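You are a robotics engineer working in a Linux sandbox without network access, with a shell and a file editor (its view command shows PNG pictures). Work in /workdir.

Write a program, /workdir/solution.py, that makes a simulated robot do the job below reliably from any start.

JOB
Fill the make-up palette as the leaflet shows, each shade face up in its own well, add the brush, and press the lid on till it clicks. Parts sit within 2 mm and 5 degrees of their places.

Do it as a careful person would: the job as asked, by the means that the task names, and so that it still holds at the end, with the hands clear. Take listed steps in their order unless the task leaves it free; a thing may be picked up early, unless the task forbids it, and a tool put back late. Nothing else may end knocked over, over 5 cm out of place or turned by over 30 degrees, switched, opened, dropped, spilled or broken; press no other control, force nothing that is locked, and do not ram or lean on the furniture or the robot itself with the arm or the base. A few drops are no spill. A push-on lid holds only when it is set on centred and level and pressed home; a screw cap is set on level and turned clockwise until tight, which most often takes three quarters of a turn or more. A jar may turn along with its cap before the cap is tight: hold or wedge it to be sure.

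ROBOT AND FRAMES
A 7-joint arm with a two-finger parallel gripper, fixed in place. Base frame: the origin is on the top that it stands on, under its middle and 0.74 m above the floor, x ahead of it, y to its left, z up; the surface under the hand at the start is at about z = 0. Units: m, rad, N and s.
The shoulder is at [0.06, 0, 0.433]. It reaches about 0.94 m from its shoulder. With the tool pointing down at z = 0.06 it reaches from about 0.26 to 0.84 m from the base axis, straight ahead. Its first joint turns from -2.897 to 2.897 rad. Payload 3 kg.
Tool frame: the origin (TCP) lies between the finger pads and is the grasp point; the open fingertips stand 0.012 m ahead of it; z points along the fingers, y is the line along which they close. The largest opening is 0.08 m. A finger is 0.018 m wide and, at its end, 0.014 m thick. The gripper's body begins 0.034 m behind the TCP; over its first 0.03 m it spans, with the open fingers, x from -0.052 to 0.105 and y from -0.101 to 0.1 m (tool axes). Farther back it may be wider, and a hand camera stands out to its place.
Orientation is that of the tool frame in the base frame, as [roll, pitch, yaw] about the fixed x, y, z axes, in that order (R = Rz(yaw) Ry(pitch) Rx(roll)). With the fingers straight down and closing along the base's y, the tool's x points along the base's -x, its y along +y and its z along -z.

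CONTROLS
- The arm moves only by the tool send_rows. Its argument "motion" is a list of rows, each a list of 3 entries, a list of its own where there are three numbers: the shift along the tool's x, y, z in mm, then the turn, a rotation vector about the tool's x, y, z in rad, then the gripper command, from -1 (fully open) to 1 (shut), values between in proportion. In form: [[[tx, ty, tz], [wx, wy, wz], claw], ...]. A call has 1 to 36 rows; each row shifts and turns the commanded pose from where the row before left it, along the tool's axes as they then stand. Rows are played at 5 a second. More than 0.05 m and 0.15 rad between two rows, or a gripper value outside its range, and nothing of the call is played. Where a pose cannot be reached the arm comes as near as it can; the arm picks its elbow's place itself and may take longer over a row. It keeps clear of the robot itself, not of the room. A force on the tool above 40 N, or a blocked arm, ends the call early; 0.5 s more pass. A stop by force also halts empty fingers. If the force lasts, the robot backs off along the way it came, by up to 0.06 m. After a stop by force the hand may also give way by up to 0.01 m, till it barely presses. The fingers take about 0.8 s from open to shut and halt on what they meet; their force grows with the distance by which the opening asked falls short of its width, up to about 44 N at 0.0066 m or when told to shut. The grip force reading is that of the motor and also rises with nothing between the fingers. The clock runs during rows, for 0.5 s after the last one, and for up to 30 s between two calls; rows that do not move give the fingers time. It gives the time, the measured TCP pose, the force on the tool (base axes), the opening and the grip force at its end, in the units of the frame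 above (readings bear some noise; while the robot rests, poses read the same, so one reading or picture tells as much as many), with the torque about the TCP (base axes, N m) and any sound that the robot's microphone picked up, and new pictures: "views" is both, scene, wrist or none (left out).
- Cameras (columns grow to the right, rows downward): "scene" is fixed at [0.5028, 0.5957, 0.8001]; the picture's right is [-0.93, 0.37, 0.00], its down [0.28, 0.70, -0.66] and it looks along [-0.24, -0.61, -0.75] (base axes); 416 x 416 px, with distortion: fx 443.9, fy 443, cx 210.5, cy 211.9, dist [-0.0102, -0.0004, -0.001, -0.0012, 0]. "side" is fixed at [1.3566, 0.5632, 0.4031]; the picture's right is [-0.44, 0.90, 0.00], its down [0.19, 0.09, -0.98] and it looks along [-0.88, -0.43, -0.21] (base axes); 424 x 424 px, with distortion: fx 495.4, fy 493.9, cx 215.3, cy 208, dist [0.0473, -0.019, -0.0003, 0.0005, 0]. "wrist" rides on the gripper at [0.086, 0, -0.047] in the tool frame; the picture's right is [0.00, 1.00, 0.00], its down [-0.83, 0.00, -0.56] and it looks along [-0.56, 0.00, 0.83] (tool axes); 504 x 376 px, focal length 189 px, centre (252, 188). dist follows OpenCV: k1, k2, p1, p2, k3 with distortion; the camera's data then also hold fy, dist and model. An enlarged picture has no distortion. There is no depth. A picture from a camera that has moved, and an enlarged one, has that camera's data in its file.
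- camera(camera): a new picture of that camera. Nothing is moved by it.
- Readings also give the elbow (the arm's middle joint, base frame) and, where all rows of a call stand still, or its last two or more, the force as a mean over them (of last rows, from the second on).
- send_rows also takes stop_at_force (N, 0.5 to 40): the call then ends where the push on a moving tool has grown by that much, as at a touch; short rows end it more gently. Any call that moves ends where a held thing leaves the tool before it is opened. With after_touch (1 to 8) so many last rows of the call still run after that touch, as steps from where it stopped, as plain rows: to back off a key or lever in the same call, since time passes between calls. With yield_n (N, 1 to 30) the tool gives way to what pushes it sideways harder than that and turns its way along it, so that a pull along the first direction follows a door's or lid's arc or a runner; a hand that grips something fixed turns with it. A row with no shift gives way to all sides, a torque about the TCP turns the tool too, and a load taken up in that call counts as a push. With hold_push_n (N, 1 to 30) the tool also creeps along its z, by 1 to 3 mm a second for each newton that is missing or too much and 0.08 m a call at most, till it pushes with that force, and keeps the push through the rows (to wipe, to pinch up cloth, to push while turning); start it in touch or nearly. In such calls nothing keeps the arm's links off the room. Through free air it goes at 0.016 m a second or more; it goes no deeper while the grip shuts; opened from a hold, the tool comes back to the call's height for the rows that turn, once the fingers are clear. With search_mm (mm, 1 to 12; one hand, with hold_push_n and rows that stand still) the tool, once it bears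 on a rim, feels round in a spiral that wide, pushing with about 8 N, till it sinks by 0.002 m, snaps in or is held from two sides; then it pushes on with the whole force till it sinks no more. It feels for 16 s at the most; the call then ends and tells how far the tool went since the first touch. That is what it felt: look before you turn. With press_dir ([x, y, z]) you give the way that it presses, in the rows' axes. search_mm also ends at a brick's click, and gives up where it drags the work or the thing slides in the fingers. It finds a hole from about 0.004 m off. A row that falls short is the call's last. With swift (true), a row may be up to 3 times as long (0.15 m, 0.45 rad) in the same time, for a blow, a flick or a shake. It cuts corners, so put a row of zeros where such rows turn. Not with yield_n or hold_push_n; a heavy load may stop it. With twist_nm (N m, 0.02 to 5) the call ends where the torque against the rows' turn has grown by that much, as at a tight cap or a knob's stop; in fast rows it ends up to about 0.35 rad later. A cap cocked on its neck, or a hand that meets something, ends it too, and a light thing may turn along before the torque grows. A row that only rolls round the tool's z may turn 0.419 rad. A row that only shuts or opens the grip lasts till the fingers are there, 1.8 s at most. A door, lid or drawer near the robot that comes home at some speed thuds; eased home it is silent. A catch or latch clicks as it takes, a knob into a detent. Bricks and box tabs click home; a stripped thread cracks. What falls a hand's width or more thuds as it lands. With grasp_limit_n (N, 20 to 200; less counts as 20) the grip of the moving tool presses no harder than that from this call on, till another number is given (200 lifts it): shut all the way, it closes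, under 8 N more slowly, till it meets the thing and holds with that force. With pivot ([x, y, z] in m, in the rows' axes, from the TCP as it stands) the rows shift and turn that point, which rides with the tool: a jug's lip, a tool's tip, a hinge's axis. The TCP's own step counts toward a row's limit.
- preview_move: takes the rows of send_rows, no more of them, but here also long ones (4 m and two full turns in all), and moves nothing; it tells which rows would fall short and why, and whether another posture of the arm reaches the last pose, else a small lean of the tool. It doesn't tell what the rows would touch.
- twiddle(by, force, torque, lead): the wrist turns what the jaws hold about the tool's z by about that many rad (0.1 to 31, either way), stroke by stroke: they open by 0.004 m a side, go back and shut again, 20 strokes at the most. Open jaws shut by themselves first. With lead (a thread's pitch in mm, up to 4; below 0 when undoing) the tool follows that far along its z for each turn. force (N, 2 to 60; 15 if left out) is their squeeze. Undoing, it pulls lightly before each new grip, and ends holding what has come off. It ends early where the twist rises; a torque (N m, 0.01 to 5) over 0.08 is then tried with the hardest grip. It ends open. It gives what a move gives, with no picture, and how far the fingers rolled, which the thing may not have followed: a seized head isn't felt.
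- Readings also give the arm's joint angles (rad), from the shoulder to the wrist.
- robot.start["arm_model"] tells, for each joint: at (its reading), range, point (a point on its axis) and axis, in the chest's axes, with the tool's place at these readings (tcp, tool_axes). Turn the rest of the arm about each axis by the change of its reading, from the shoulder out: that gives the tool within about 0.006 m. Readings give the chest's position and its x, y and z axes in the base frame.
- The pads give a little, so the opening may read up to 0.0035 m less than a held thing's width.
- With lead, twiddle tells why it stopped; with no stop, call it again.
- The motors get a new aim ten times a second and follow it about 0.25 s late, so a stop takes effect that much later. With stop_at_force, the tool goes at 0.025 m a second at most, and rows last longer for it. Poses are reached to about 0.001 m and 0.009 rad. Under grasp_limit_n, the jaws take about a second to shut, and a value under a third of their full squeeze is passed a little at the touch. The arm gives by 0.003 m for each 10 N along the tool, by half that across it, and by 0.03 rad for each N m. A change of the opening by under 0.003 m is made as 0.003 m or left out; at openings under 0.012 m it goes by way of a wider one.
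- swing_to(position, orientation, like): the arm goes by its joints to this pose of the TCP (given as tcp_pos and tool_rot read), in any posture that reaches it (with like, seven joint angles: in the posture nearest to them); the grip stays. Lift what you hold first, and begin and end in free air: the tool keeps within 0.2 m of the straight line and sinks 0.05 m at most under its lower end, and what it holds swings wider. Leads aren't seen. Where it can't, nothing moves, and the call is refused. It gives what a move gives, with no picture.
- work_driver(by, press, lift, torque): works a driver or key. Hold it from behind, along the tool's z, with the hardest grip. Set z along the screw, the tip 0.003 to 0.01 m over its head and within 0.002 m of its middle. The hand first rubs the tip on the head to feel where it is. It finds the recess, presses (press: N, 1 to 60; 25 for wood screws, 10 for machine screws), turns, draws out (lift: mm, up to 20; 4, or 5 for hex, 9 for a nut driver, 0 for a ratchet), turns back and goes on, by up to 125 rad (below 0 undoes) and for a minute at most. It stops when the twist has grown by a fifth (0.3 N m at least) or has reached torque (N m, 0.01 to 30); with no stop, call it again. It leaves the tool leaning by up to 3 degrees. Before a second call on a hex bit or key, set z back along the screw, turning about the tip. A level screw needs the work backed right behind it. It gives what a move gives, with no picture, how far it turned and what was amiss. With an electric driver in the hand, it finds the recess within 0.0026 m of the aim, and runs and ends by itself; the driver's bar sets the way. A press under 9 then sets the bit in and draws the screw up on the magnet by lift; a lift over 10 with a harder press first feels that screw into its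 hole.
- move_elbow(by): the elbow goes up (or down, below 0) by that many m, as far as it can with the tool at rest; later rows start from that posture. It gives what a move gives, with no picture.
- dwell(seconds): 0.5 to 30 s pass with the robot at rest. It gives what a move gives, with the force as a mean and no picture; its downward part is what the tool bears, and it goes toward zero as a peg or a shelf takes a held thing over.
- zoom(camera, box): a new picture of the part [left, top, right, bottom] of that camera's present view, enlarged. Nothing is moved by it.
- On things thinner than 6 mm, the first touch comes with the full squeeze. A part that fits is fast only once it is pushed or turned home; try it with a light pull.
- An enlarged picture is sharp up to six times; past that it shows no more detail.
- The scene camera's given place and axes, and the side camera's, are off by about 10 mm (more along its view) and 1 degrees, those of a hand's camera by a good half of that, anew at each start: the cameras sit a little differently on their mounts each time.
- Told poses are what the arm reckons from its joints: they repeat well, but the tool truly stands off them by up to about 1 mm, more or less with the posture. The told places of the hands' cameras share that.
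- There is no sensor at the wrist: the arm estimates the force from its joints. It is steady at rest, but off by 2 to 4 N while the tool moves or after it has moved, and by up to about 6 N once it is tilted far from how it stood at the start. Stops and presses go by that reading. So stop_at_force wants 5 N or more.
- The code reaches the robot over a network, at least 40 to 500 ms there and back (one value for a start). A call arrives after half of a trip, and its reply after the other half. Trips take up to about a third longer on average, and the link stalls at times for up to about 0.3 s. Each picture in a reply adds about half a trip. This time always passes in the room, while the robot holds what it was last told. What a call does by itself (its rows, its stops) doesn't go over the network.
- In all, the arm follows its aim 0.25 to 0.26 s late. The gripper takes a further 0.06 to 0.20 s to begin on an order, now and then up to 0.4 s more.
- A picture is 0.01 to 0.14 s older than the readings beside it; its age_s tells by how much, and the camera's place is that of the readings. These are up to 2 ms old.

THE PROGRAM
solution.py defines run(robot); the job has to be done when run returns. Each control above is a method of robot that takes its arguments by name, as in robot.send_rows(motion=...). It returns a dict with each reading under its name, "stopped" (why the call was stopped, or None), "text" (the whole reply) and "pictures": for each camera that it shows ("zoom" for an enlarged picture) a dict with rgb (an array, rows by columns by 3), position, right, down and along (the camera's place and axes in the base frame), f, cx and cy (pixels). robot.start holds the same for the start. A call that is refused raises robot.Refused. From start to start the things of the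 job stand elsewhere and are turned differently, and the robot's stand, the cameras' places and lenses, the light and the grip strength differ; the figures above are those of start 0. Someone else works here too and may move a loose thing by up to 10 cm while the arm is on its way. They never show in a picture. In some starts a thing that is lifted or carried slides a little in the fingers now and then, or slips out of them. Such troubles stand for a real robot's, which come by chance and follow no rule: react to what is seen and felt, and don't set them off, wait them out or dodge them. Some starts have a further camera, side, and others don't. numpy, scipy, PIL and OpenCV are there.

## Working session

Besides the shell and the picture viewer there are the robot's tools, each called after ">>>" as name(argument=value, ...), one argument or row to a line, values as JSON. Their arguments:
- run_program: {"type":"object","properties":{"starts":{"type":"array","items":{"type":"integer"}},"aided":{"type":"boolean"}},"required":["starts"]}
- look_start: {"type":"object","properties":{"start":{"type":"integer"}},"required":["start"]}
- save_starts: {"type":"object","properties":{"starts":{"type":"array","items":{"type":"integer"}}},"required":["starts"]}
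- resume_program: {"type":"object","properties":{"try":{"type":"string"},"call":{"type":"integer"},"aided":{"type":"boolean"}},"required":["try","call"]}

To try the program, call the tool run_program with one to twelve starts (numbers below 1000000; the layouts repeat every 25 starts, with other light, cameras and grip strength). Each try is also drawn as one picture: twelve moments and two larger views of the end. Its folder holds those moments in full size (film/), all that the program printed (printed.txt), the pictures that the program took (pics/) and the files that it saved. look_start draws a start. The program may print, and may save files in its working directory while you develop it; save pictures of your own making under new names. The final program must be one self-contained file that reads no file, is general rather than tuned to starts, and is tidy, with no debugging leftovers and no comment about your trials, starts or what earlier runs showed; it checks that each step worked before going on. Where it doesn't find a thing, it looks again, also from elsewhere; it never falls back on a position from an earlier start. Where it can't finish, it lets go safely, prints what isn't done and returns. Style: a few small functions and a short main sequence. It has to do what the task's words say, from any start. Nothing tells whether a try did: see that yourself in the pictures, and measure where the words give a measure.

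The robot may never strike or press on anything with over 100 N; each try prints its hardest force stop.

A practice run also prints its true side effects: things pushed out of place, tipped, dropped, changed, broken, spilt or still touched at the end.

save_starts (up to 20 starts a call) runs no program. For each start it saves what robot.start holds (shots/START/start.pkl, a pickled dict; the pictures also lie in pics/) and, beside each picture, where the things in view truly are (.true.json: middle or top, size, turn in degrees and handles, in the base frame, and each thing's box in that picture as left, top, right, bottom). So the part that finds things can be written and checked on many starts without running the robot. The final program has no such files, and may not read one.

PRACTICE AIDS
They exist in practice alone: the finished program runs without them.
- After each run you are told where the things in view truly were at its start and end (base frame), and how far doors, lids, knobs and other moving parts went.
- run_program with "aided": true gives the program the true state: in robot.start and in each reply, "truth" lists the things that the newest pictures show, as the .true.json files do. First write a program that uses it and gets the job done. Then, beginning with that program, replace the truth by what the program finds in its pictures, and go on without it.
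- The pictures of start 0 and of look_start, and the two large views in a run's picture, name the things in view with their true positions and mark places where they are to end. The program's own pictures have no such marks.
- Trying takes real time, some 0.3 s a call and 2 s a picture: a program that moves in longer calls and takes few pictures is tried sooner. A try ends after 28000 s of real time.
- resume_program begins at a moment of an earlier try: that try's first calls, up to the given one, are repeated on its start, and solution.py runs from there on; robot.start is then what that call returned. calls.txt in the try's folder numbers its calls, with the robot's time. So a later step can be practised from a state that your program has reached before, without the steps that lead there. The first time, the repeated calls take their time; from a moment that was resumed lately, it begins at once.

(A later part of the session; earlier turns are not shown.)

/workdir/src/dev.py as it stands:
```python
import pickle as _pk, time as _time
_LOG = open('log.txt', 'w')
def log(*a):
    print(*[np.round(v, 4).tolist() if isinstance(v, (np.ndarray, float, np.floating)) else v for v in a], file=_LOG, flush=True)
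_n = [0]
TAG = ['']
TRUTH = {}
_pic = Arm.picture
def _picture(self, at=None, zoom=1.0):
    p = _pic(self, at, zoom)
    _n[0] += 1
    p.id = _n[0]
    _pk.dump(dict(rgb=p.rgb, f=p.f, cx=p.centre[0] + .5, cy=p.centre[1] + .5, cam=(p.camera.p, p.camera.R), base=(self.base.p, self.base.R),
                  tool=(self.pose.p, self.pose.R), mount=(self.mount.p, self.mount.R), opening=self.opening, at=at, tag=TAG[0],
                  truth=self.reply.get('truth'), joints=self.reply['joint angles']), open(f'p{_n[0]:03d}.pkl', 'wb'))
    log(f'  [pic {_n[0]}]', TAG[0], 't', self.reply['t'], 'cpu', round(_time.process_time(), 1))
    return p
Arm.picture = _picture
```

```bash
cd /workdir; cat build.sh; cat src/a_core.py src/b_vision.py
```

```text
#!/bin/bash
# build.sh [main]  -> dev solution.py
cd /workdir; cat src/[a-y]_*.py src/dev.py ${1:-src/z_main.py} > solution.py; python3 -m py_compile solution.py && wc -l solution.py
"""Fills the make-up palette as its leaflet shows, adds the brush and presses the lid on.

Places are given in the case's frame: origin on the table under the middle of the case,
x toward the brush slot, y toward the leaflet, z up. Units are m and rad.
"""
from copy import copy
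from dataclasses import dataclass, field
from itertools import product

import cv2
import numpy as np
from scipy.ndimage import map_coordinates, maximum_filter
from scipy.optimize import least_squares
from scipy.spatial.transform import Rotation

AHEAD, LEFT, UP = np.eye(3)

# The work place.
BOARD = (-0.365, 0.365, -0.130, 0.210)
BOARD_TOP, CASE_TOP = 0.018, 0.032
CASE = (-0.117, 0.117, -0.074, 0.074)
WELL_RADIUS = 0.0157
LEAFLET_FOOT, LEAFLET_SLOPE, LEAFLET_TOP = 0.222, 1.42, 0.27

# The leaflet's steps in their order, each with the middle of its well.
PLAN = {
    "white": (-0.0875, 0.045), "gold": (-0.0425, 0.045), "orange": (0.0025, 0.045),
    "pink": (-0.0875, 0.0), "purple": (-0.0425, 0.0), "brown": (0.0025, 0.0),
    "teal": (-0.0875, -0.045), "blue": (-0.0425, -0.045), "black": (0.0025, -0.045),
    "berry": (0.0557, 0.03375), "peach": (0.0557, -0.03375), "brush": (0.09865, 0.0),
}
BLUSHERS = ("berry", "peach")
SQUARE_WELL, SLOT = (0.024, 0.024), (0.00675, 0.0582)

# The robot, in its base frame, and its hand, in the tool frame.
SHOULDER = np.array([0.06, 0.0, 0.433])
FINGERTIP = 0.012
TRAVEL_HEIGHT = 0.11


class Trouble(Exception):
    """A step did not work; the text says why."""


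# ---------------------------------------------------------------- geometry

def turn(vector):
    return Rotation.from_rotvec(vector).as_matrix()


def turn_between(start, end):
    """The rotation vector, in the axes of start, that leads to end."""
    return Rotation.from_matrix(start.T @ end).as_rotvec()


def unit(v):
    return v / (np.linalg.norm(v, axis=-1, keepdims=True) + 1e-12)


def tipping(a, b):
    """The shortest rotation vector that takes direction a to direction b."""
    axis = np.cross(a, b)
    if np.linalg.norm(axis) < 1e-9:
        axis = np.array([1e-9, 0.0, 0.0])
    return np.arctan2(np.linalg.norm(axis), a @ b) * axis / np.linalg.norm(axis)


def wrap(angle, middle=0.0, period=2 * np.pi):
    return middle + (angle - middle + period / 2) % period - period / 2


def heading(v):
    return np.arctan2(v[1], v[0])


def tool_axes(yaw, pitch=0.0, roll=0.0):
    """Fingers down and the camera looking toward yaw; a positive pitch raises the camera."""
    return turn(yaw * UP) @ np.diag([-1.0, 1, -1]) @ turn([0, pitch, 0]) @ turn([roll, 0, 0])


@dataclass
class Pose:
    p: np.ndarray
    R: np.ndarray = field(default_factory=lambda: np.eye(3))

    def __call__(self, points):
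        return np.asarray(points) @ self.R.T + self.p

    def __mul__(self, other):
        if isinstance(other, Solid):
            return Solid(self * other.pose, other.half, other.round)
        return Pose(self(other.p), self.R @ other.R)

    @property
    def inverse(self):
        return Pose(-self.R.T @ self.p, self.R.T)

    @property
    def tilt(self):
        return np.arccos(np.clip(self.R[2, 2], -1, 1))

    def moved(self, shift, spin=(0.0, 0.0, 0.0)):
        return Pose(self.p + shift, turn(spin) @ self.R)


@dataclass
class Solid:
    """A box, or a cylinder about its z, with these half sizes."""
    pose: Pose
    half: np.ndarray
    round: bool = False

    def distance(self, points):
        q = np.abs(self.pose.inverse(points))
        if self.round:
            q = np.stack([np.hypot(q[..., 0], q[..., 1]), 0 * q[..., 1], q[..., 2]], -1)
        q = q - self.half
        return np.linalg.norm(np.maximum(q, 0), axis=-1) + np.minimum(q.max(-1), 0)

    @property
    def corners(self):
        return self.pose(np.array(list(product((-1, 1), repeat=3))) * self.half)

    @property
    def lowest(self):
        rise = np.abs(self.pose.R[2]) * self.half
        return self.pose.p[2] - rise[2] - (np.hypot(*rise[:2]) if self.round else rise[:2].sum())

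    def hides(self, points, eye):
        start = self.pose.inverse(eye)
        ray = self.pose.inverse(points) - start + 1e-12
        a, b = (-self.half - start) / ray, (self.half - start) / ray
        return np.maximum(np.minimum(a, b).max(-1), 0) < np.minimum(np.maximum(a, b).min(-1), 1)


def box(x, y, z):
    """The solid that spans these ranges."""
    ranges = np.sort([x, y, z])
    return Solid(Pose(ranges.mean(1)), np.ptp(ranges, axis=1) / 2)


def disc(radius, half_height):
    return Solid(Pose(np.zeros(3)), np.array([radius, radius, half_height]), round=True)


def ring(radius, z=0.0, count=48):
    """Points of a circle and their outward directions."""
    a = np.linspace(0, 2 * np.pi, count, endpoint=False)
    out = np.c_[np.cos(a), np.sin(a), 0 * a]
    return out * radius + z * UP, out


def frame(half_x, half_y, z=0.0, gap=0.003, trim=0.002):
    """Points along the sides of a rectangle and their outward directions."""
    points, out = [], []
    for (across, along), axis, sign in product([(half_x, half_y)], (0, 1), (-1, 1)):
        if axis:
            across, along = along, across
        t = np.linspace(trim - along, along - trim, max(int(2 * along / gap), 4))
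        side = np.zeros((len(t), 3))
        side[:, axis], side[:, 1 - axis], side[:, 2] = sign * across, t, z
        points.append(side)
        out.append(np.tile(sign * np.eye(3)[axis], (len(t), 1)))
    return np.vstack(points), np.vstack(out)


def block(x, y, z, gap=1.0):
    """A grid of points that fills the box with these ranges."""
    ticks = [np.linspace(*r, int(abs(r[1] - r[0]) / gap) + 2) for r in (x, y, z)]
    return np.stack(np.meshgrid(*ticks), -1).reshape(-1, 3)


def well_rim(name):
    if name == "brush":
        points, out = frame(*SLOT)
    else:
        points, out = frame(*SQUARE_WELL) if name in BLUSHERS else ring(WELL_RADIUS, count=36)
    return points + [*PLAN[name], CASE_TOP], out


# ---------------------------------------------------------------- pictures

class Picture:
    """A picture with the pose of its camera (right, down, along)."""

    def __init__(self, data, camera):
        self.rgb, self.camera = data["rgb"], camera
        self.f, self.centre = data["f"], np.array([data["cx"], data["cy"]]) - 0.5
        self.size = np.array(self.rgb.shape[1::-1])
        self.smooth = cv2.GaussianBlur(self.rgb.astype(np.float32), (0, 0), 0.8)
        self.in_the_way = []

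    def project(self, points, camera=None):
        q = (camera or self.camera).inverse(points)
        return self.f * q[..., :2] / np.maximum(q[..., 2:], 1e-3) + self.centre

    def on_plane(self, pixels, z):
        rays = np.insert((np.asarray(pixels) - self.centre) / self.f, 2, 1.0, axis=-1)
        rays = rays @ self.camera.R.T
        return self.camera.p + rays * (z - self.camera.p[2]) / rays[..., 2:]

    def shows(self, points, margin=3):
        pixels = self.project(points)
        seen = np.all((pixels > margin) & (pixels < self.size - 1 - margin), axis=-1)
        for solid in self.in_the_way:
            seen &= ~solid.hides(points, self.camera.p)
        return seen

    def colours(self, pixels):
        at = [pixels[..., 1], pixels[..., 0]]
        return np.stack([map_coordinates(self.smooth[..., k], at, order=1, mode="nearest")
                         for k in range(self.smooth.shape[2])], -1)

    def seen_from(self, frame):
        """The same picture with its camera given in another frame."""
        other = copy(self)
        other.camera = frame.inverse * self.camera
        other.in_the_way = [frame.inverse * solid for solid in self.in_the_way]
        return other

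    def yellowness(self):
        """The same picture with one channel in which gold stands out."""
        other = copy(self)
        other.smooth = np.maximum(20 + 100 * np.log((self.smooth[..., 1:2] + 8) / (self.smooth[..., 2:] + 8)), 0)
        return other

    def from_above(self, area, z, step):
        """The plane at height z as a map (columns along x, rows along y), and what is in view."""
        x, y = np.meshgrid(np.arange(*area[:2], step), np.arange(*area[2:], step))
        points = np.dstack([x, y, 0 * x + z])
        pixels = self.project(points).astype(np.float32)
        flat = cv2.remap(self.smooth, pixels, None, cv2.INTER_LINEAR, borderMode=cv2.BORDER_REPLICATE)
        return flat.reshape(*x.shape, -1), self.shows(points)


def told_camera(data):
    axes = np.c_[data["right"], data["down"], data["along"]]
    return Pose(np.array(data["position"], float), Rotation.from_matrix(axes).as_matrix())


def told_tool(reply):
    return Pose(np.array(reply["tcp_pos"]), Rotation.from_euler("xyz", reply["tool_rot"]).as_matrix())


# ---------------------------------------------------------------- the arm

def rows_along(poses, claw):
    return [[list(a.R.T @ (b.p - a.p) * 1000), list(turn_between(a.R, b.R)), float(claw)]
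            for a, b in zip(poses, poses[1:])]


def straight(a, b, step=0.04, step_turn=0.13):
    """The poses after a on the straight way to b."""
    spin = turn_between(a.R, b.R)
    count = int(max(np.linalg.norm(b.p - a.p) / step, np.linalg.norm(spin) / step_turn)) + 1
    return [Pose(a.p + (b.p - a.p) * t, a.R @ turn(spin * t)) for t in np.arange(1, count + 1) / count]


def to_polar(pose):
    """Bearing, radius, height, yaw and lean of a tool pose as seen from the shoulder."""
    offset = pose.p - SHOULDER
    R = turn(-heading(offset) * UP) @ pose.R
    lean = tipping(-UP, R[:, 2])
    yaw = wrap(heading(-(turn(-lean) @ R)[:, 0]), np.pi / 4)
    return np.array([heading(offset), np.hypot(*offset[:2]), pose.p[2], yaw, *lean[:2]])


def from_polar(values):
    bearing, radius, z, yaw, *lean = values
    swing = turn(bearing * UP)
    return Pose(swing @ [radius, 0, z] + [SHOULDER[0], 0, 0], swing @ turn([*lean, 0]) @ tool_axes(yaw))


class Arm:
    """The robot, moved and asked for pictures in the case's frame."""

    def __init__(self, robot):
        self.robot, self.reply, self.claw = robot, robot.start, -1.0
        self.base = Pose(np.zeros(3))
        self.lens = robot.start["pictures"]["wrist"]
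        self.told_mount = told_tool(robot.start).inverse * told_camera(self.lens)
        self.mount_error = Pose(np.zeros(3))

    @property
    def pose(self):
        return self.base * told_tool(self.reply)

    @property
    def mount(self):
        return self.told_mount * self.mount_error

    @property
    def opening(self):
        return self.reply["opening"]

    def follow(self, poses, **options):
        """Moves through the poses; returns why it was stopped, or None."""
        rows = rows_along([self.pose, *poses], self.claw)
        for first in range(0, len(rows), 36):
            self.reply = self.robot.send_rows(motion=rows[first:first + 36], **options)
            if self.reply["stopped"]:
                break
        return self.reply["stopped"]

    def go(self, goal, step=0.03, **options):
        return self.follow(straight(self.pose, goal, step), **options)

    def set_jaws(self, opening, **options):
        self.claw = float(np.clip(1 - opening / 0.04, -1, 1))
        self.reply = self.robot.send_rows(motion=[[[0, 0, 0], [0, 0, 0], self.claw]] * 2, **options)

    def route(self, goal, height):
        """The poses of a way to goal that swings round the robot at that height or above."""
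        ends = [to_polar(self.base.inverse * pose) for pose in (self.pose, goal)]
        raised = [np.array(end) for end in ends]
        if np.linalg.norm(goal.p - self.pose.p) + 0.1 * abs(ends[0][3] - ends[1][3]) > 0.03:
            for values in raised:
                values[1:3] = np.clip(values[1], 0.27, 0.72), max(values[2], height)
        stops, poses = [ends[0], *raised, ends[1]], []
        for a, b in zip(stops, stops[1:]):
            d = np.abs(b - a)
            shift = np.linalg.norm([d[0] * max(a[1], b[1]), d[1], d[2]])
            spin = np.hypot(abs((b - a)[[0, 3]].sum()), np.hypot(*d[4:]) + d[0] * np.hypot(*a[4:]))
            count = int(np.ceil(max(shift / 0.04, spin / 0.115) - 1e-6))
            poses += [self.base * from_polar(a + (b - a) * (k + 1) / count) for k in range(count)]
        return poses or [goal]

    def can_follow(self, poses):
        stride = len(poses) // 34 + 1
        kept = poses[::-1][::stride][::-1]
        reply = self.robot.preview_move(motion=rows_along([self.pose, *kept], self.claw))
        return "fall short" not in reply["text"]

    def picture(self, at=None, zoom=1.0):
        """A picture by the hand's camera, enlarged round the point at."""
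        if at is None:
            data = self.robot.camera(camera="wrist")["pictures"]["wrist"]
        else:
            whole = Picture(self.lens, self.pose * self.mount)
            half = whole.size / zoom / 2
            middle = np.clip(whole.project(at), half, whole.size - half)
            box = [float(v) for v in (*(middle - half), *(middle + half))]
            data = self.robot.zoom(camera="wrist", box=box)["pictures"]["zoom"]
        return Picture(data, self.base * told_camera(data) * self.mount_error)


# ---------------------------------------------------------------- finding outlines in pictures
# An outline is a function of the eye's place in a thing's own frame. It gives the points of the
# edges that are seen from there and their directions, with the plainer side of each on its left.

def edge_maps(picture, area, z, step):
    """For each of twelve directions, a map of how clearly an edge crosses it in the plane at z."""
    flat, seen = picture.from_above(area, z, step)
    blurred = cv2.GaussianBlur(np.log(flat + 25), (0, 0), 0.7)
    dx, dy = (cv2.Sobel(blurred, cv2.CV_32F, *order, scale=1 / 8).reshape(flat.shape) for order in ((1, 0), (0, 1)))
    slopes = [np.linalg.norm(np.cos(a) * dx + np.sin(a) * dy, axis=2) for a in np.arange(12) * np.pi / 12]
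    clear = [np.maximum(slopes[k] - 1.5 * slopes[k - 6], 0) * seen for k in range(12)]
    return [np.float32(c / (c + 0.025)) for c in clear]


def match(picture, outline, poses, reach, step):
    """Slides the outline of each pose over the level plane, by up to reach.

    Gives a map of the best scores and a function that gives the pose behind a cell of that map."""
    middle = np.mean([pose.p for pose in poses], axis=0)
    shapes = []
    for pose in poses:
        points, tangents = outline(pose.inverse(picture.camera.p))
        a, b = (picture.on_plane(picture.project(pose(q)), middle[2]) for q in (points, points + 1e-4 * tangents))
        direction = np.round(heading((b - a).T) / np.pi * 12 + 6).astype(int) % 12
        shapes.append(np.c_[np.round((a - middle)[:, :2] / step).astype(int), direction])
    slide, pad = int(reach / step), min(max(np.abs(shape[:, :2]).max() for shape in shapes), 400)
    half = (slide + pad) * step
    maps = edge_maps(picture, (middle[0] - half, middle[0] + half + step / 2,
                               middle[1] - half, middle[1] + half + step / 2), middle[2], step)
    scores = np.ones((len(poses), 2 * slide + 1, 2 * slide + 1), np.float32)
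    for score, shape in zip(scores, shapes):
        shape = np.clip(shape, -pad, pad) + [pad, pad, 0]
        sector = (shape[:, 2] - np.bincount(shape[:, 2]).argmax() + 1) % 12 // 3
        groups = [shape[sector == k] for k in range(4) if np.sum(sector == k) > 3]
        for group in groups:
            score *= sum(maps[k][y:y + 2 * slide + 1, x:x + 2 * slide + 1] for x, y, k in group) / len(group)
        score **= 1 / len(groups)
    return scores, lambda k, row, column: poses[k].moved(np.array([column - slide, row - slide, 0]) * step)


def best_matches(pictures, outline, poses, reach, step, count=1):
    """The count poses that match best, each slid to its best place in the first picture, with scores."""
    scores, pose_at = match(pictures[0], outline, poses, reach, step)
    poses = [pose_at(k, *np.unravel_index(score.argmax(), score.shape)) for k, score in enumerate(scores)]
    scores = np.mean([scores.max((1, 2))] + [match(picture, outline, poses, 3 * step, step)[0].max((1, 2))
                                             for picture in pictures[1:]], axis=0)
    return [(scores[k], poses[k]) for k in np.argsort(-scores)[:count]]


def find_edges(picture, points, tangents, reach):
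    """Looks across each point, from its plain side on, for the first strong edge.

    Gives its pixel, the normal there and its strength."""
    pixels = picture.project(points)
    normals = unit(picture.project(points + 1e-4 * tangents) - pixels)[:, ::-1] * [-1, 1]
    reach = max(reach * picture.f / np.linalg.norm(points.mean(0) - picture.camera.p), 1.5)
    steps = np.arange(-reach - 0.5, reach + 0.51, 0.25)
    profile = picture.colours(pixels[:, None] + steps[:, None] * normals[:, None])
    slope = np.linalg.norm(profile[:, 4:] - profile[:, :-4], axis=2) / np.sqrt(profile.shape[2])
    before, middle, after = slope[:, :-2], slope[:, 1:-1], slope[:, 2:]
    peaks = (middle > before) & (middle >= after) & (middle > 0.5 * slope.max(1, keepdims=True))
    first = np.arange(len(points)), peaks.argmax(1)
    shift = 0.5 * (after - before)[first] / np.maximum((2 * middle - before - after)[first], 1e-6)
    offsets = steps[3:][first[1]] + 0.25 * np.clip(shift, -0.5, 0.5)
    return pixels + offsets[:, None] * normals, normals, middle[first] * peaks.any(1)


def fit(pictures, outline, start, spread, reaches):
    """Fits a pose to the edges near its outline; spread is how far its six values may be off.

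    Each camera but the last may shift a little. Gives the pose and how well the edges bear it
    out, from 0 to 1."""
    spread = np.r_[spread, [0.0002] * 3 * (len(pictures) - 1)]
    x, prior, support = 0 * spread, 1 / np.square(spread), 0.0

    def poses(x):
        return [start.moved(x[:3] + shift, x[3:6]) for shift in (*x[6:].reshape(-1, 3), 0)]

    def misses(x):
        return np.concatenate([np.sum((picture.project(pose(points)) - found) * normals, 1)
                               for pose, (picture, points, found, normals, _) in zip(poses(x), seen)])

    for reach in reaches:
        seen = []
        for picture, pose in zip(pictures, poses(x)):
            points, tangents = outline(pose.inverse(picture.camera.p))
            free = picture.shows(pose(points))
            if free.sum() < 8:
                return pose, 0.0
            points, tangents = points[free], tangents[free]
            seen.append((picture, points, *find_edges(picture, pose(points), tangents @ pose.R.T, reach)))
        strength = np.concatenate([view[-1] for view in seen])
        trust = strength ** 2 / (strength ** 2 + 9)
        width = reach * picture.f / np.linalg.norm(pose.p - picture.camera.p)
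        for scale in np.maximum(width * np.array([1, 0.5, 0.25, 0.15]), 0.5):
            miss = misses(x)
            slopes = np.transpose([(misses(x + d) - miss) / 1e-6 for d in np.eye(len(x)) * 1e-6])
            weight = trust / (1 + (miss / scale) ** 2)
            x = x - np.linalg.solve(slopes.T * weight @ slopes + np.diag(prior), slopes.T @ (weight * miss) + prior * x)
        support = np.mean(trust / (1 + (misses(x) / 0.8) ** 4))
    return poses(x)[-1], support


def fixed_outline(*pieces):
    """An outline that looks the same from everywhere, from points and the ways off their plain sides."""
    points, outward = (np.vstack(part) for part in zip(*pieces))
    return lambda eye: (points, np.cross(UP, outward))


def level_poses(at, yaws):
    return [Pose(np.array(at, float), turn(yaw * UP)) for yaw in yaws]
```

```bash
cd /workdir; cat src/c_parts.py src/d_room.py src/dev.py tmp/main1.py
```

```text
# ---------------------------------------------------------------- the parts

def pan_outline(loop, face, bottom, wall):
    """The outline of a pan; its face, its bottom and the foot of its wall are each a size and a height."""
    face, bottom, (foot, out), (top, _) = loop(*face), loop(*bottom), loop(*wall), loop(wall[0], face[1])

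    def outline(eye):
        facing = np.sum((eye - foot) * out, 1) > 0
        along = np.cross(UP, out[facing])
        if eye[2] > 0:
            pieces = [(face[0], np.cross(UP, face[1])), (foot[facing], along)]
        else:
            pieces = [(bottom[0], np.cross(bottom[1], UP)), (foot[facing], along), (top[facing], -along)]
        for sign in (-1, 1) if loop is ring else ():
            last = np.flatnonzero(facing & ~np.roll(facing, sign))
            pieces += [(foot[last] * t + top[last] * (1 - t), np.tile(-sign * UP, (len(last), 1)))
                       for t in (0.2, 0.4, 0.6, 0.8)]
        return tuple(np.vstack(part) for part in zip(*pieces))
    return outline


def square(half, z):
    return frame(half, half, z)


def brush_outline(eye):
    """The brush's two sides, the ends of its ferrule and its own two ends."""
    toward = unit(eye * [0, 1, 1])
    side = np.cross(toward, AHEAD)
    pieces = [(x * AHEAD + sign * 0.006 * side, -sign * AHEAD)
              for x in np.arange(-0.052, 0.025, 0.004) for sign in (-1, 1)]
    for x, radius in ((0.0158, 0.006), (0.0398, 0.0055)):
        pieces += [(x * AHEAD + radius * (np.cos(a) * toward + np.sin(a) * side),
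                    np.cos(a) * side - np.sin(a) * toward) for a in np.linspace(-0.9, 0.9, 7)]
    pieces += [(sign * 0.0575 * AHEAD + y * side, sign * side) for sign in (-1, 1) for y in (-0.001, 0.001)]
    return tuple(np.array(part) for part in zip(*pieces))


def lid_outline():
    """Both edges of the lid's gold line, about the middle of its knob."""
    inner, outer = (frame(0.1105 + d, 0.0667 + d, -0.008, gap=0.006, trim=0.004) for d in (-0.0012, 0.0012))
    return fixed_outline(inner, (outer[0], -outer[1]))


def lying(tilts, yaws, spins=(0,)):
    """The axes of a thing that is spun about its own z, tilted and turned, all in degrees."""
    return [Rotation.from_euler("ZYZ", [yaw, tilt, spin], degrees=True).as_matrix()
            for tilt, spin in product(tilts, spins) for yaw in (yaws if tilt % 180 else [0])]


@dataclass(eq=False)
class Kind:
    """A sort of part. Its frame lies where it is gripped, with z out of its face."""
    shades: dict     # its names, each with the log ratios red / green and blue / green, against the case's
    outline: object
    solids: list     # the first is what the fingers take
    closings: range  # the directions, in degrees, from which the hand may take it
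    turns: range     # the turns, in degrees, in which it fits its place
    shifts: tuple    # how far off its middle it may be taken
    bite: float      # how much of its height the pads must cover
    seat: float      # its height in its place
    lies: list       # the ways in which it may lie
    span: float      # how wide a picture of it has to be

    @property
    def half(self):
        return self.solids[0].half

    def shown_in(self, picture):
        return picture.yellowness() if self is LID else picture

    def rise(self, axes):
        """How far its middle stands over its lowest point."""
        return -min((Pose(np.zeros(3), axes) * solid).lowest for solid in self.solids)


PAN = Kind(
    {"white": (-0.05, 0.02), "gold": (0.15, -0.8), "orange": (0.57, -0.56), "pink": (0.41, 0.21),
     "purple": (0.33, 0.67), "brown": (0.25, -0.18), "teal": (-1.0, 0.02), "blue": (-0.38, 0.64),
     "black": (-0.05, 0.02)},
    pan_outline(ring, (0.0146, 0.006), (0.0144, -0.006), (0.015, -0.004)), [disc(0.015, 0.006)],
    closings=range(0, 360, 15), turns=range(0, 360, 15), shifts=(0.0,), bite=0.0055, seat=0.031,
    lies=lying((0, 20, 40, 52, 64, 78, 90, 180), range(0, 360, 15)), span=0.034)
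BLUSHER = Kind(
    {"berry": (0.94, 0.24), "peach": (0.19, -0.16)},
    pan_outline(square, (0.0229, 0.0052), (0.0224, -0.0052), (0.023, -0.0035)),
    [box((-0.023, 0.023), (-0.023, 0.023), (-0.005, 0.005))],
    closings=range(0, 360, 90), turns=range(0, 360, 90), shifts=(0.0, -0.009, 0.009), bite=0.0045, seat=0.030,
    lies=lying((0,), (), range(0, 90, 5)) + lying((20, 36), range(0, 360, 90), range(0, 90, 6)), span=0.068)
BRUSH = Kind(
    {"brush": (0.2, -0.7)}, brush_outline, [box((-0.056, 0.056), (-0.006, 0.006), (-0.006, 0.006))],
    closings=range(0, 360, 180), turns=range(90, 91), shifts=(0.0, -0.012, 0.012), bite=0.0078, seat=0.031,
    lies=lying((0,), (), range(0, 360, 3)), span=0.12)
LID = Kind(
    {"lid": (0.2, -0.7)}, lid_outline(),
    [disc(0.011, 0.008), box((-0.1165, 0.1165), (-0.0735, 0.0735), (-0.028, -0.008))],
    closings=range(0, 360, 15), turns=range(0, 360, 180), shifts=(0.0,), bite=0.009, seat=0.060,
    lies=lying((0,), (), range(0, 180, 2)), span=0.26)
KINDS = (LID, BRUSH, BLUSHER, PAN)


@dataclass(eq=False)
class Part:
    kind: Kind
    pose: Pose
    name: object = None  # None while its face is hidden
    placed: bool = False

    @property
    def solids(self):
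        return [self.pose * solid for solid in self.kind.solids]


# ---------------------------------------------------------------- moving clear of things

FIXTURES = [
    box((-2, 2), (-2, 2), (-1, 0)),
    box(BOARD[:2], BOARD[2:], (0, BOARD_TOP)),
    box(CASE[:2], CASE[2:], (0, CASE_TOP)),
    box((-0.125, 0.125), (-0.083, 0.083), (0, 0.026)),
    box((-0.039, -0.031), (0.126, 0.154), (0, 0.026)),
    box((0.031, 0.039), (0.126, 0.154), (0, 0.026)),
]
LEAFLET = Pose(np.array([0, 0.226, 0]), turn([0.95, 0, 0])) * box((-0.3, 0.26), (0, 0.335), (-0.1, 0))
CLUTTER = [box((-1, -0.435), (-0.16, 0.1), (0, 0.03)), box((-1, -0.48), (-0.16, 0.1), (0, 0.07))]
ROBOT = [box((-0.2, 0.155), (-0.15, 0.15), (0.066, 0.1)), Pose(np.array([0.06, 0, 0.35])) * disc(0.1, 0.25)]

# The hand's body, its camera and its flange, with a margin.
HAND_BODY = np.vstack([
    block((-0.022, 0.022), (-0.104, 0.104), (-0.031, -0.031), 0.015),
    block((-0.034, 0.034), (-0.104, 0.104), (-0.1, -0.055), 0.04),
    block((-0.055, -0.04), (-0.02, 0.02), (-0.098, -0.055), 0.021),
    block((0.04, 0.108), (-0.02, 0.02), (-0.07, -0.036), 0.021),
    *[ring(0.053, z, 16)[0] for z in (-0.11, -0.15, -0.2)],
])


def fingers(opening, margin=0.0):
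    """The pads and the links behind them, in the tool frame."""
    return [box((-wide - margin, wide + margin), (side * (opening / 2 - margin), side * (opening / 2 + thick + margin)),
                (back, front + margin))
            for side in (-1, 1) for wide, thick, back, front in ((0.009, 0.014, -0.006, FINGERTIP),
                                                                 (0.011, 0.026, -0.034, -0.006))]


def points_of(solids, gap):
    return np.vstack([solid.pose(block(*np.c_[-solid.half, solid.half], gap)) for solid in solids])


def hand_points(opening):
    return np.vstack([points_of(fingers(opening), 0.008), HAND_BODY])


class Room:
    """The arm, the parts that are known and what else stands in the way."""

    def __init__(self, robot):
        self.arm, self.parts, self.case_colour = Arm(robot), [], None
        self.held = None  # the part in the hand, with its pose in the tool frame

    def named(self, name):
        return next((part for part in self.parts if part.name == name), None)

    def solids(self, without=None):
        return [*FIXTURES, LEAFLET, *CLUTTER, *[self.arm.base * solid for solid in ROBOT],
                *[solid for part in self.parts if part is not without for solid in part.solids]]

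    def wrist(self, tool):
        """About where the arm's last bend lies."""
        top = tool(-0.207 * UP)
        toward_elbow = (self.arm.base(SHOULDER) - top) / 2 + 0.25 * UP
        return top + 0.088 * unit(toward_elbow - toward_elbow @ tool.R[:, 2] * tool.R[:, 2])

    def strain(self, tool):
        """How awkward a pose is for the arm, from 0 to infinite."""
        shoulder, wrist = self.arm.base(SHOULDER), self.wrist(tool)
        near, far = np.linalg.norm((tool(-0.207 * UP) - shoulder)[:2]), np.linalg.norm(wrist - shoulder)
        twist = abs(to_polar(self.arm.base.inverse * tool)[3] - np.pi / 4)
        if near < 0.2 or far > 0.71 or twist > 2.7 or wrist[2] < 0.12:
            return np.inf
        return 4 * max(0.27 - near, 0) + 6 * max(far - 0.66, 0) + 0.3 * max(twist - 1.8, 0) + 0.01 * twist

    def clearance(self, tool, points, solids):
        """How far these points of the tool and the wrist stay from the solids, up to 0.02 m."""
        points, least = tool(points), LEAFLET.distance(self.wrist(tool)) - 0.1
        for solid in solids:
            if solid.distance(tool.p) < 0.25:
                least = min(least, solid.distance(points).min())
        return min(least, 0.02)

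    def clear_route(self, goal):
        """The poses of a way to goal that the arm can take with what it holds, or None."""
        points = hand_points(self.arm.opening)
        if self.held:
            points = np.vstack([points, points_of(self.held.solids, 0.02)])
        solids = self.solids()
        needed = min(0.015, *[self.clearance(end, points, solids) - 0.003 for end in (self.arm.pose, goal)])
        for height in (0.11, 0.17, 0.24, 0.32):
            route = self.arm.route(goal, height)
            if all(self.clearance(pose, points, solids) > needed for pose in route):
                return route if self.arm.can_follow(route) else None
        return None

    def visit(self, goals, tries=12):
        """Goes to the first of the goals that the arm can reach; tells whether there was one."""
        for goal in goals[:tries]:
            route = self.clear_route(goal)
            log('   visit', goal.p, 'ok' if route else 'no')
            if route:
                stopped = self.arm.follow(route)
                if stopped:
                    raise Trouble(f"the arm was stopped on its way: {stopped}")
                return True
        return False

    def picture(self, at, span):
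        """A picture of about that height round a point, knowing what the hand and the robot hide."""
        arm = self.arm
        zoom = arm.lens["rgb"].shape[0] / arm.lens["f"] * np.linalg.norm(at - arm.pose(arm.mount.p)) / span
        picture = arm.picture(at, np.clip(zoom, 1, 6))
        picture.in_the_way = ([arm.pose * solid for solid in fingers(arm.opening, 0.002)]
                              + [arm.base * solid for solid in ROBOT])
        return picture

    def look(self, at, distance, span, cost):
        """A picture of a point from where cost, a function of the direction to the camera, is least."""
        arm, views = self.arm, []
        points, solids = hand_points(arm.opening), self.solids()
        for yaw, pitch in product(np.radians(range(0, 360, 20)), (-0.3, 0.0, 0.3, 0.55)):
            axes = tool_axes(yaw, pitch)
            tool = Pose(at - axes @ arm.mount(distance * UP), axes)
            eye = tool(arm.mount.p)
            price = self.strain(tool) + cost(unit(eye - at)) + 0.06 * np.linalg.norm(turn_between(arm.pose.R, axes))
            if price < np.inf and self.clearance(tool, points, solids) > 0.015:
                hidden = (arm.base * ROBOT[0]).hides(at + ring(0.035, count=8)[0], eye).mean()
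                views.append((price + 3 * hidden, tool))
        if not self.visit([tool for _, tool in sorted(views, key=lambda view: view[0])]):
            raise Trouble("the camera could not be brought to a view")
        return self.picture(at, span)


def angle(a, b):
    return np.arccos(np.clip(a @ b, -1, 1))


def from_overhead(direction):
    return angle(direction, UP)


import pickle as _pk, time as _time
_LOG = open('log.txt', 'w')
def log(*a):
    print(*[np.round(v, 4).tolist() if isinstance(v, (np.ndarray, float, np.floating)) else v for v in a], file=_LOG, flush=True)
_n = [0]
TAG = ['']
TRUTH = {}
_pic = Arm.picture
def _picture(self, at=None, zoom=1.0):
    p = _pic(self, at, zoom)
    _n[0] += 1
    p.id = _n[0]
    _pk.dump(dict(rgb=p.rgb, f=p.f, cx=p.centre[0] + .5, cy=p.centre[1] + .5, cam=(p.camera.p, p.camera.R), base=(self.base.p, self.base.R),
                  tool=(self.pose.p, self.pose.R), mount=(self.mount.p, self.mount.R), opening=self.opening, at=at, tag=TAG[0],
                  truth=self.reply.get('truth'), joints=self.reply['joint angles']), open(f'p{_n[0]:03d}.pkl', 'wb'))
    log(f'  [pic {_n[0]}]', TAG[0], 't', self.reply['t'], 'cpu', round(_time.process_time(), 1))
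    return p
Arm.picture = _picture

def run(robot):
    room = Room(robot)
    find_case(room)
    TAG[0]='search'
    search_everywhere(room)
    for part in room.parts:
        log('PART', part.name, room.arm.base.inverse(part.pose.p), np.degrees(part.pose.tilt), np.degrees(heading(room.arm.base.R.T @ part.pose.R[:, 0])))
    print(len(room.parts), 'parts')
```

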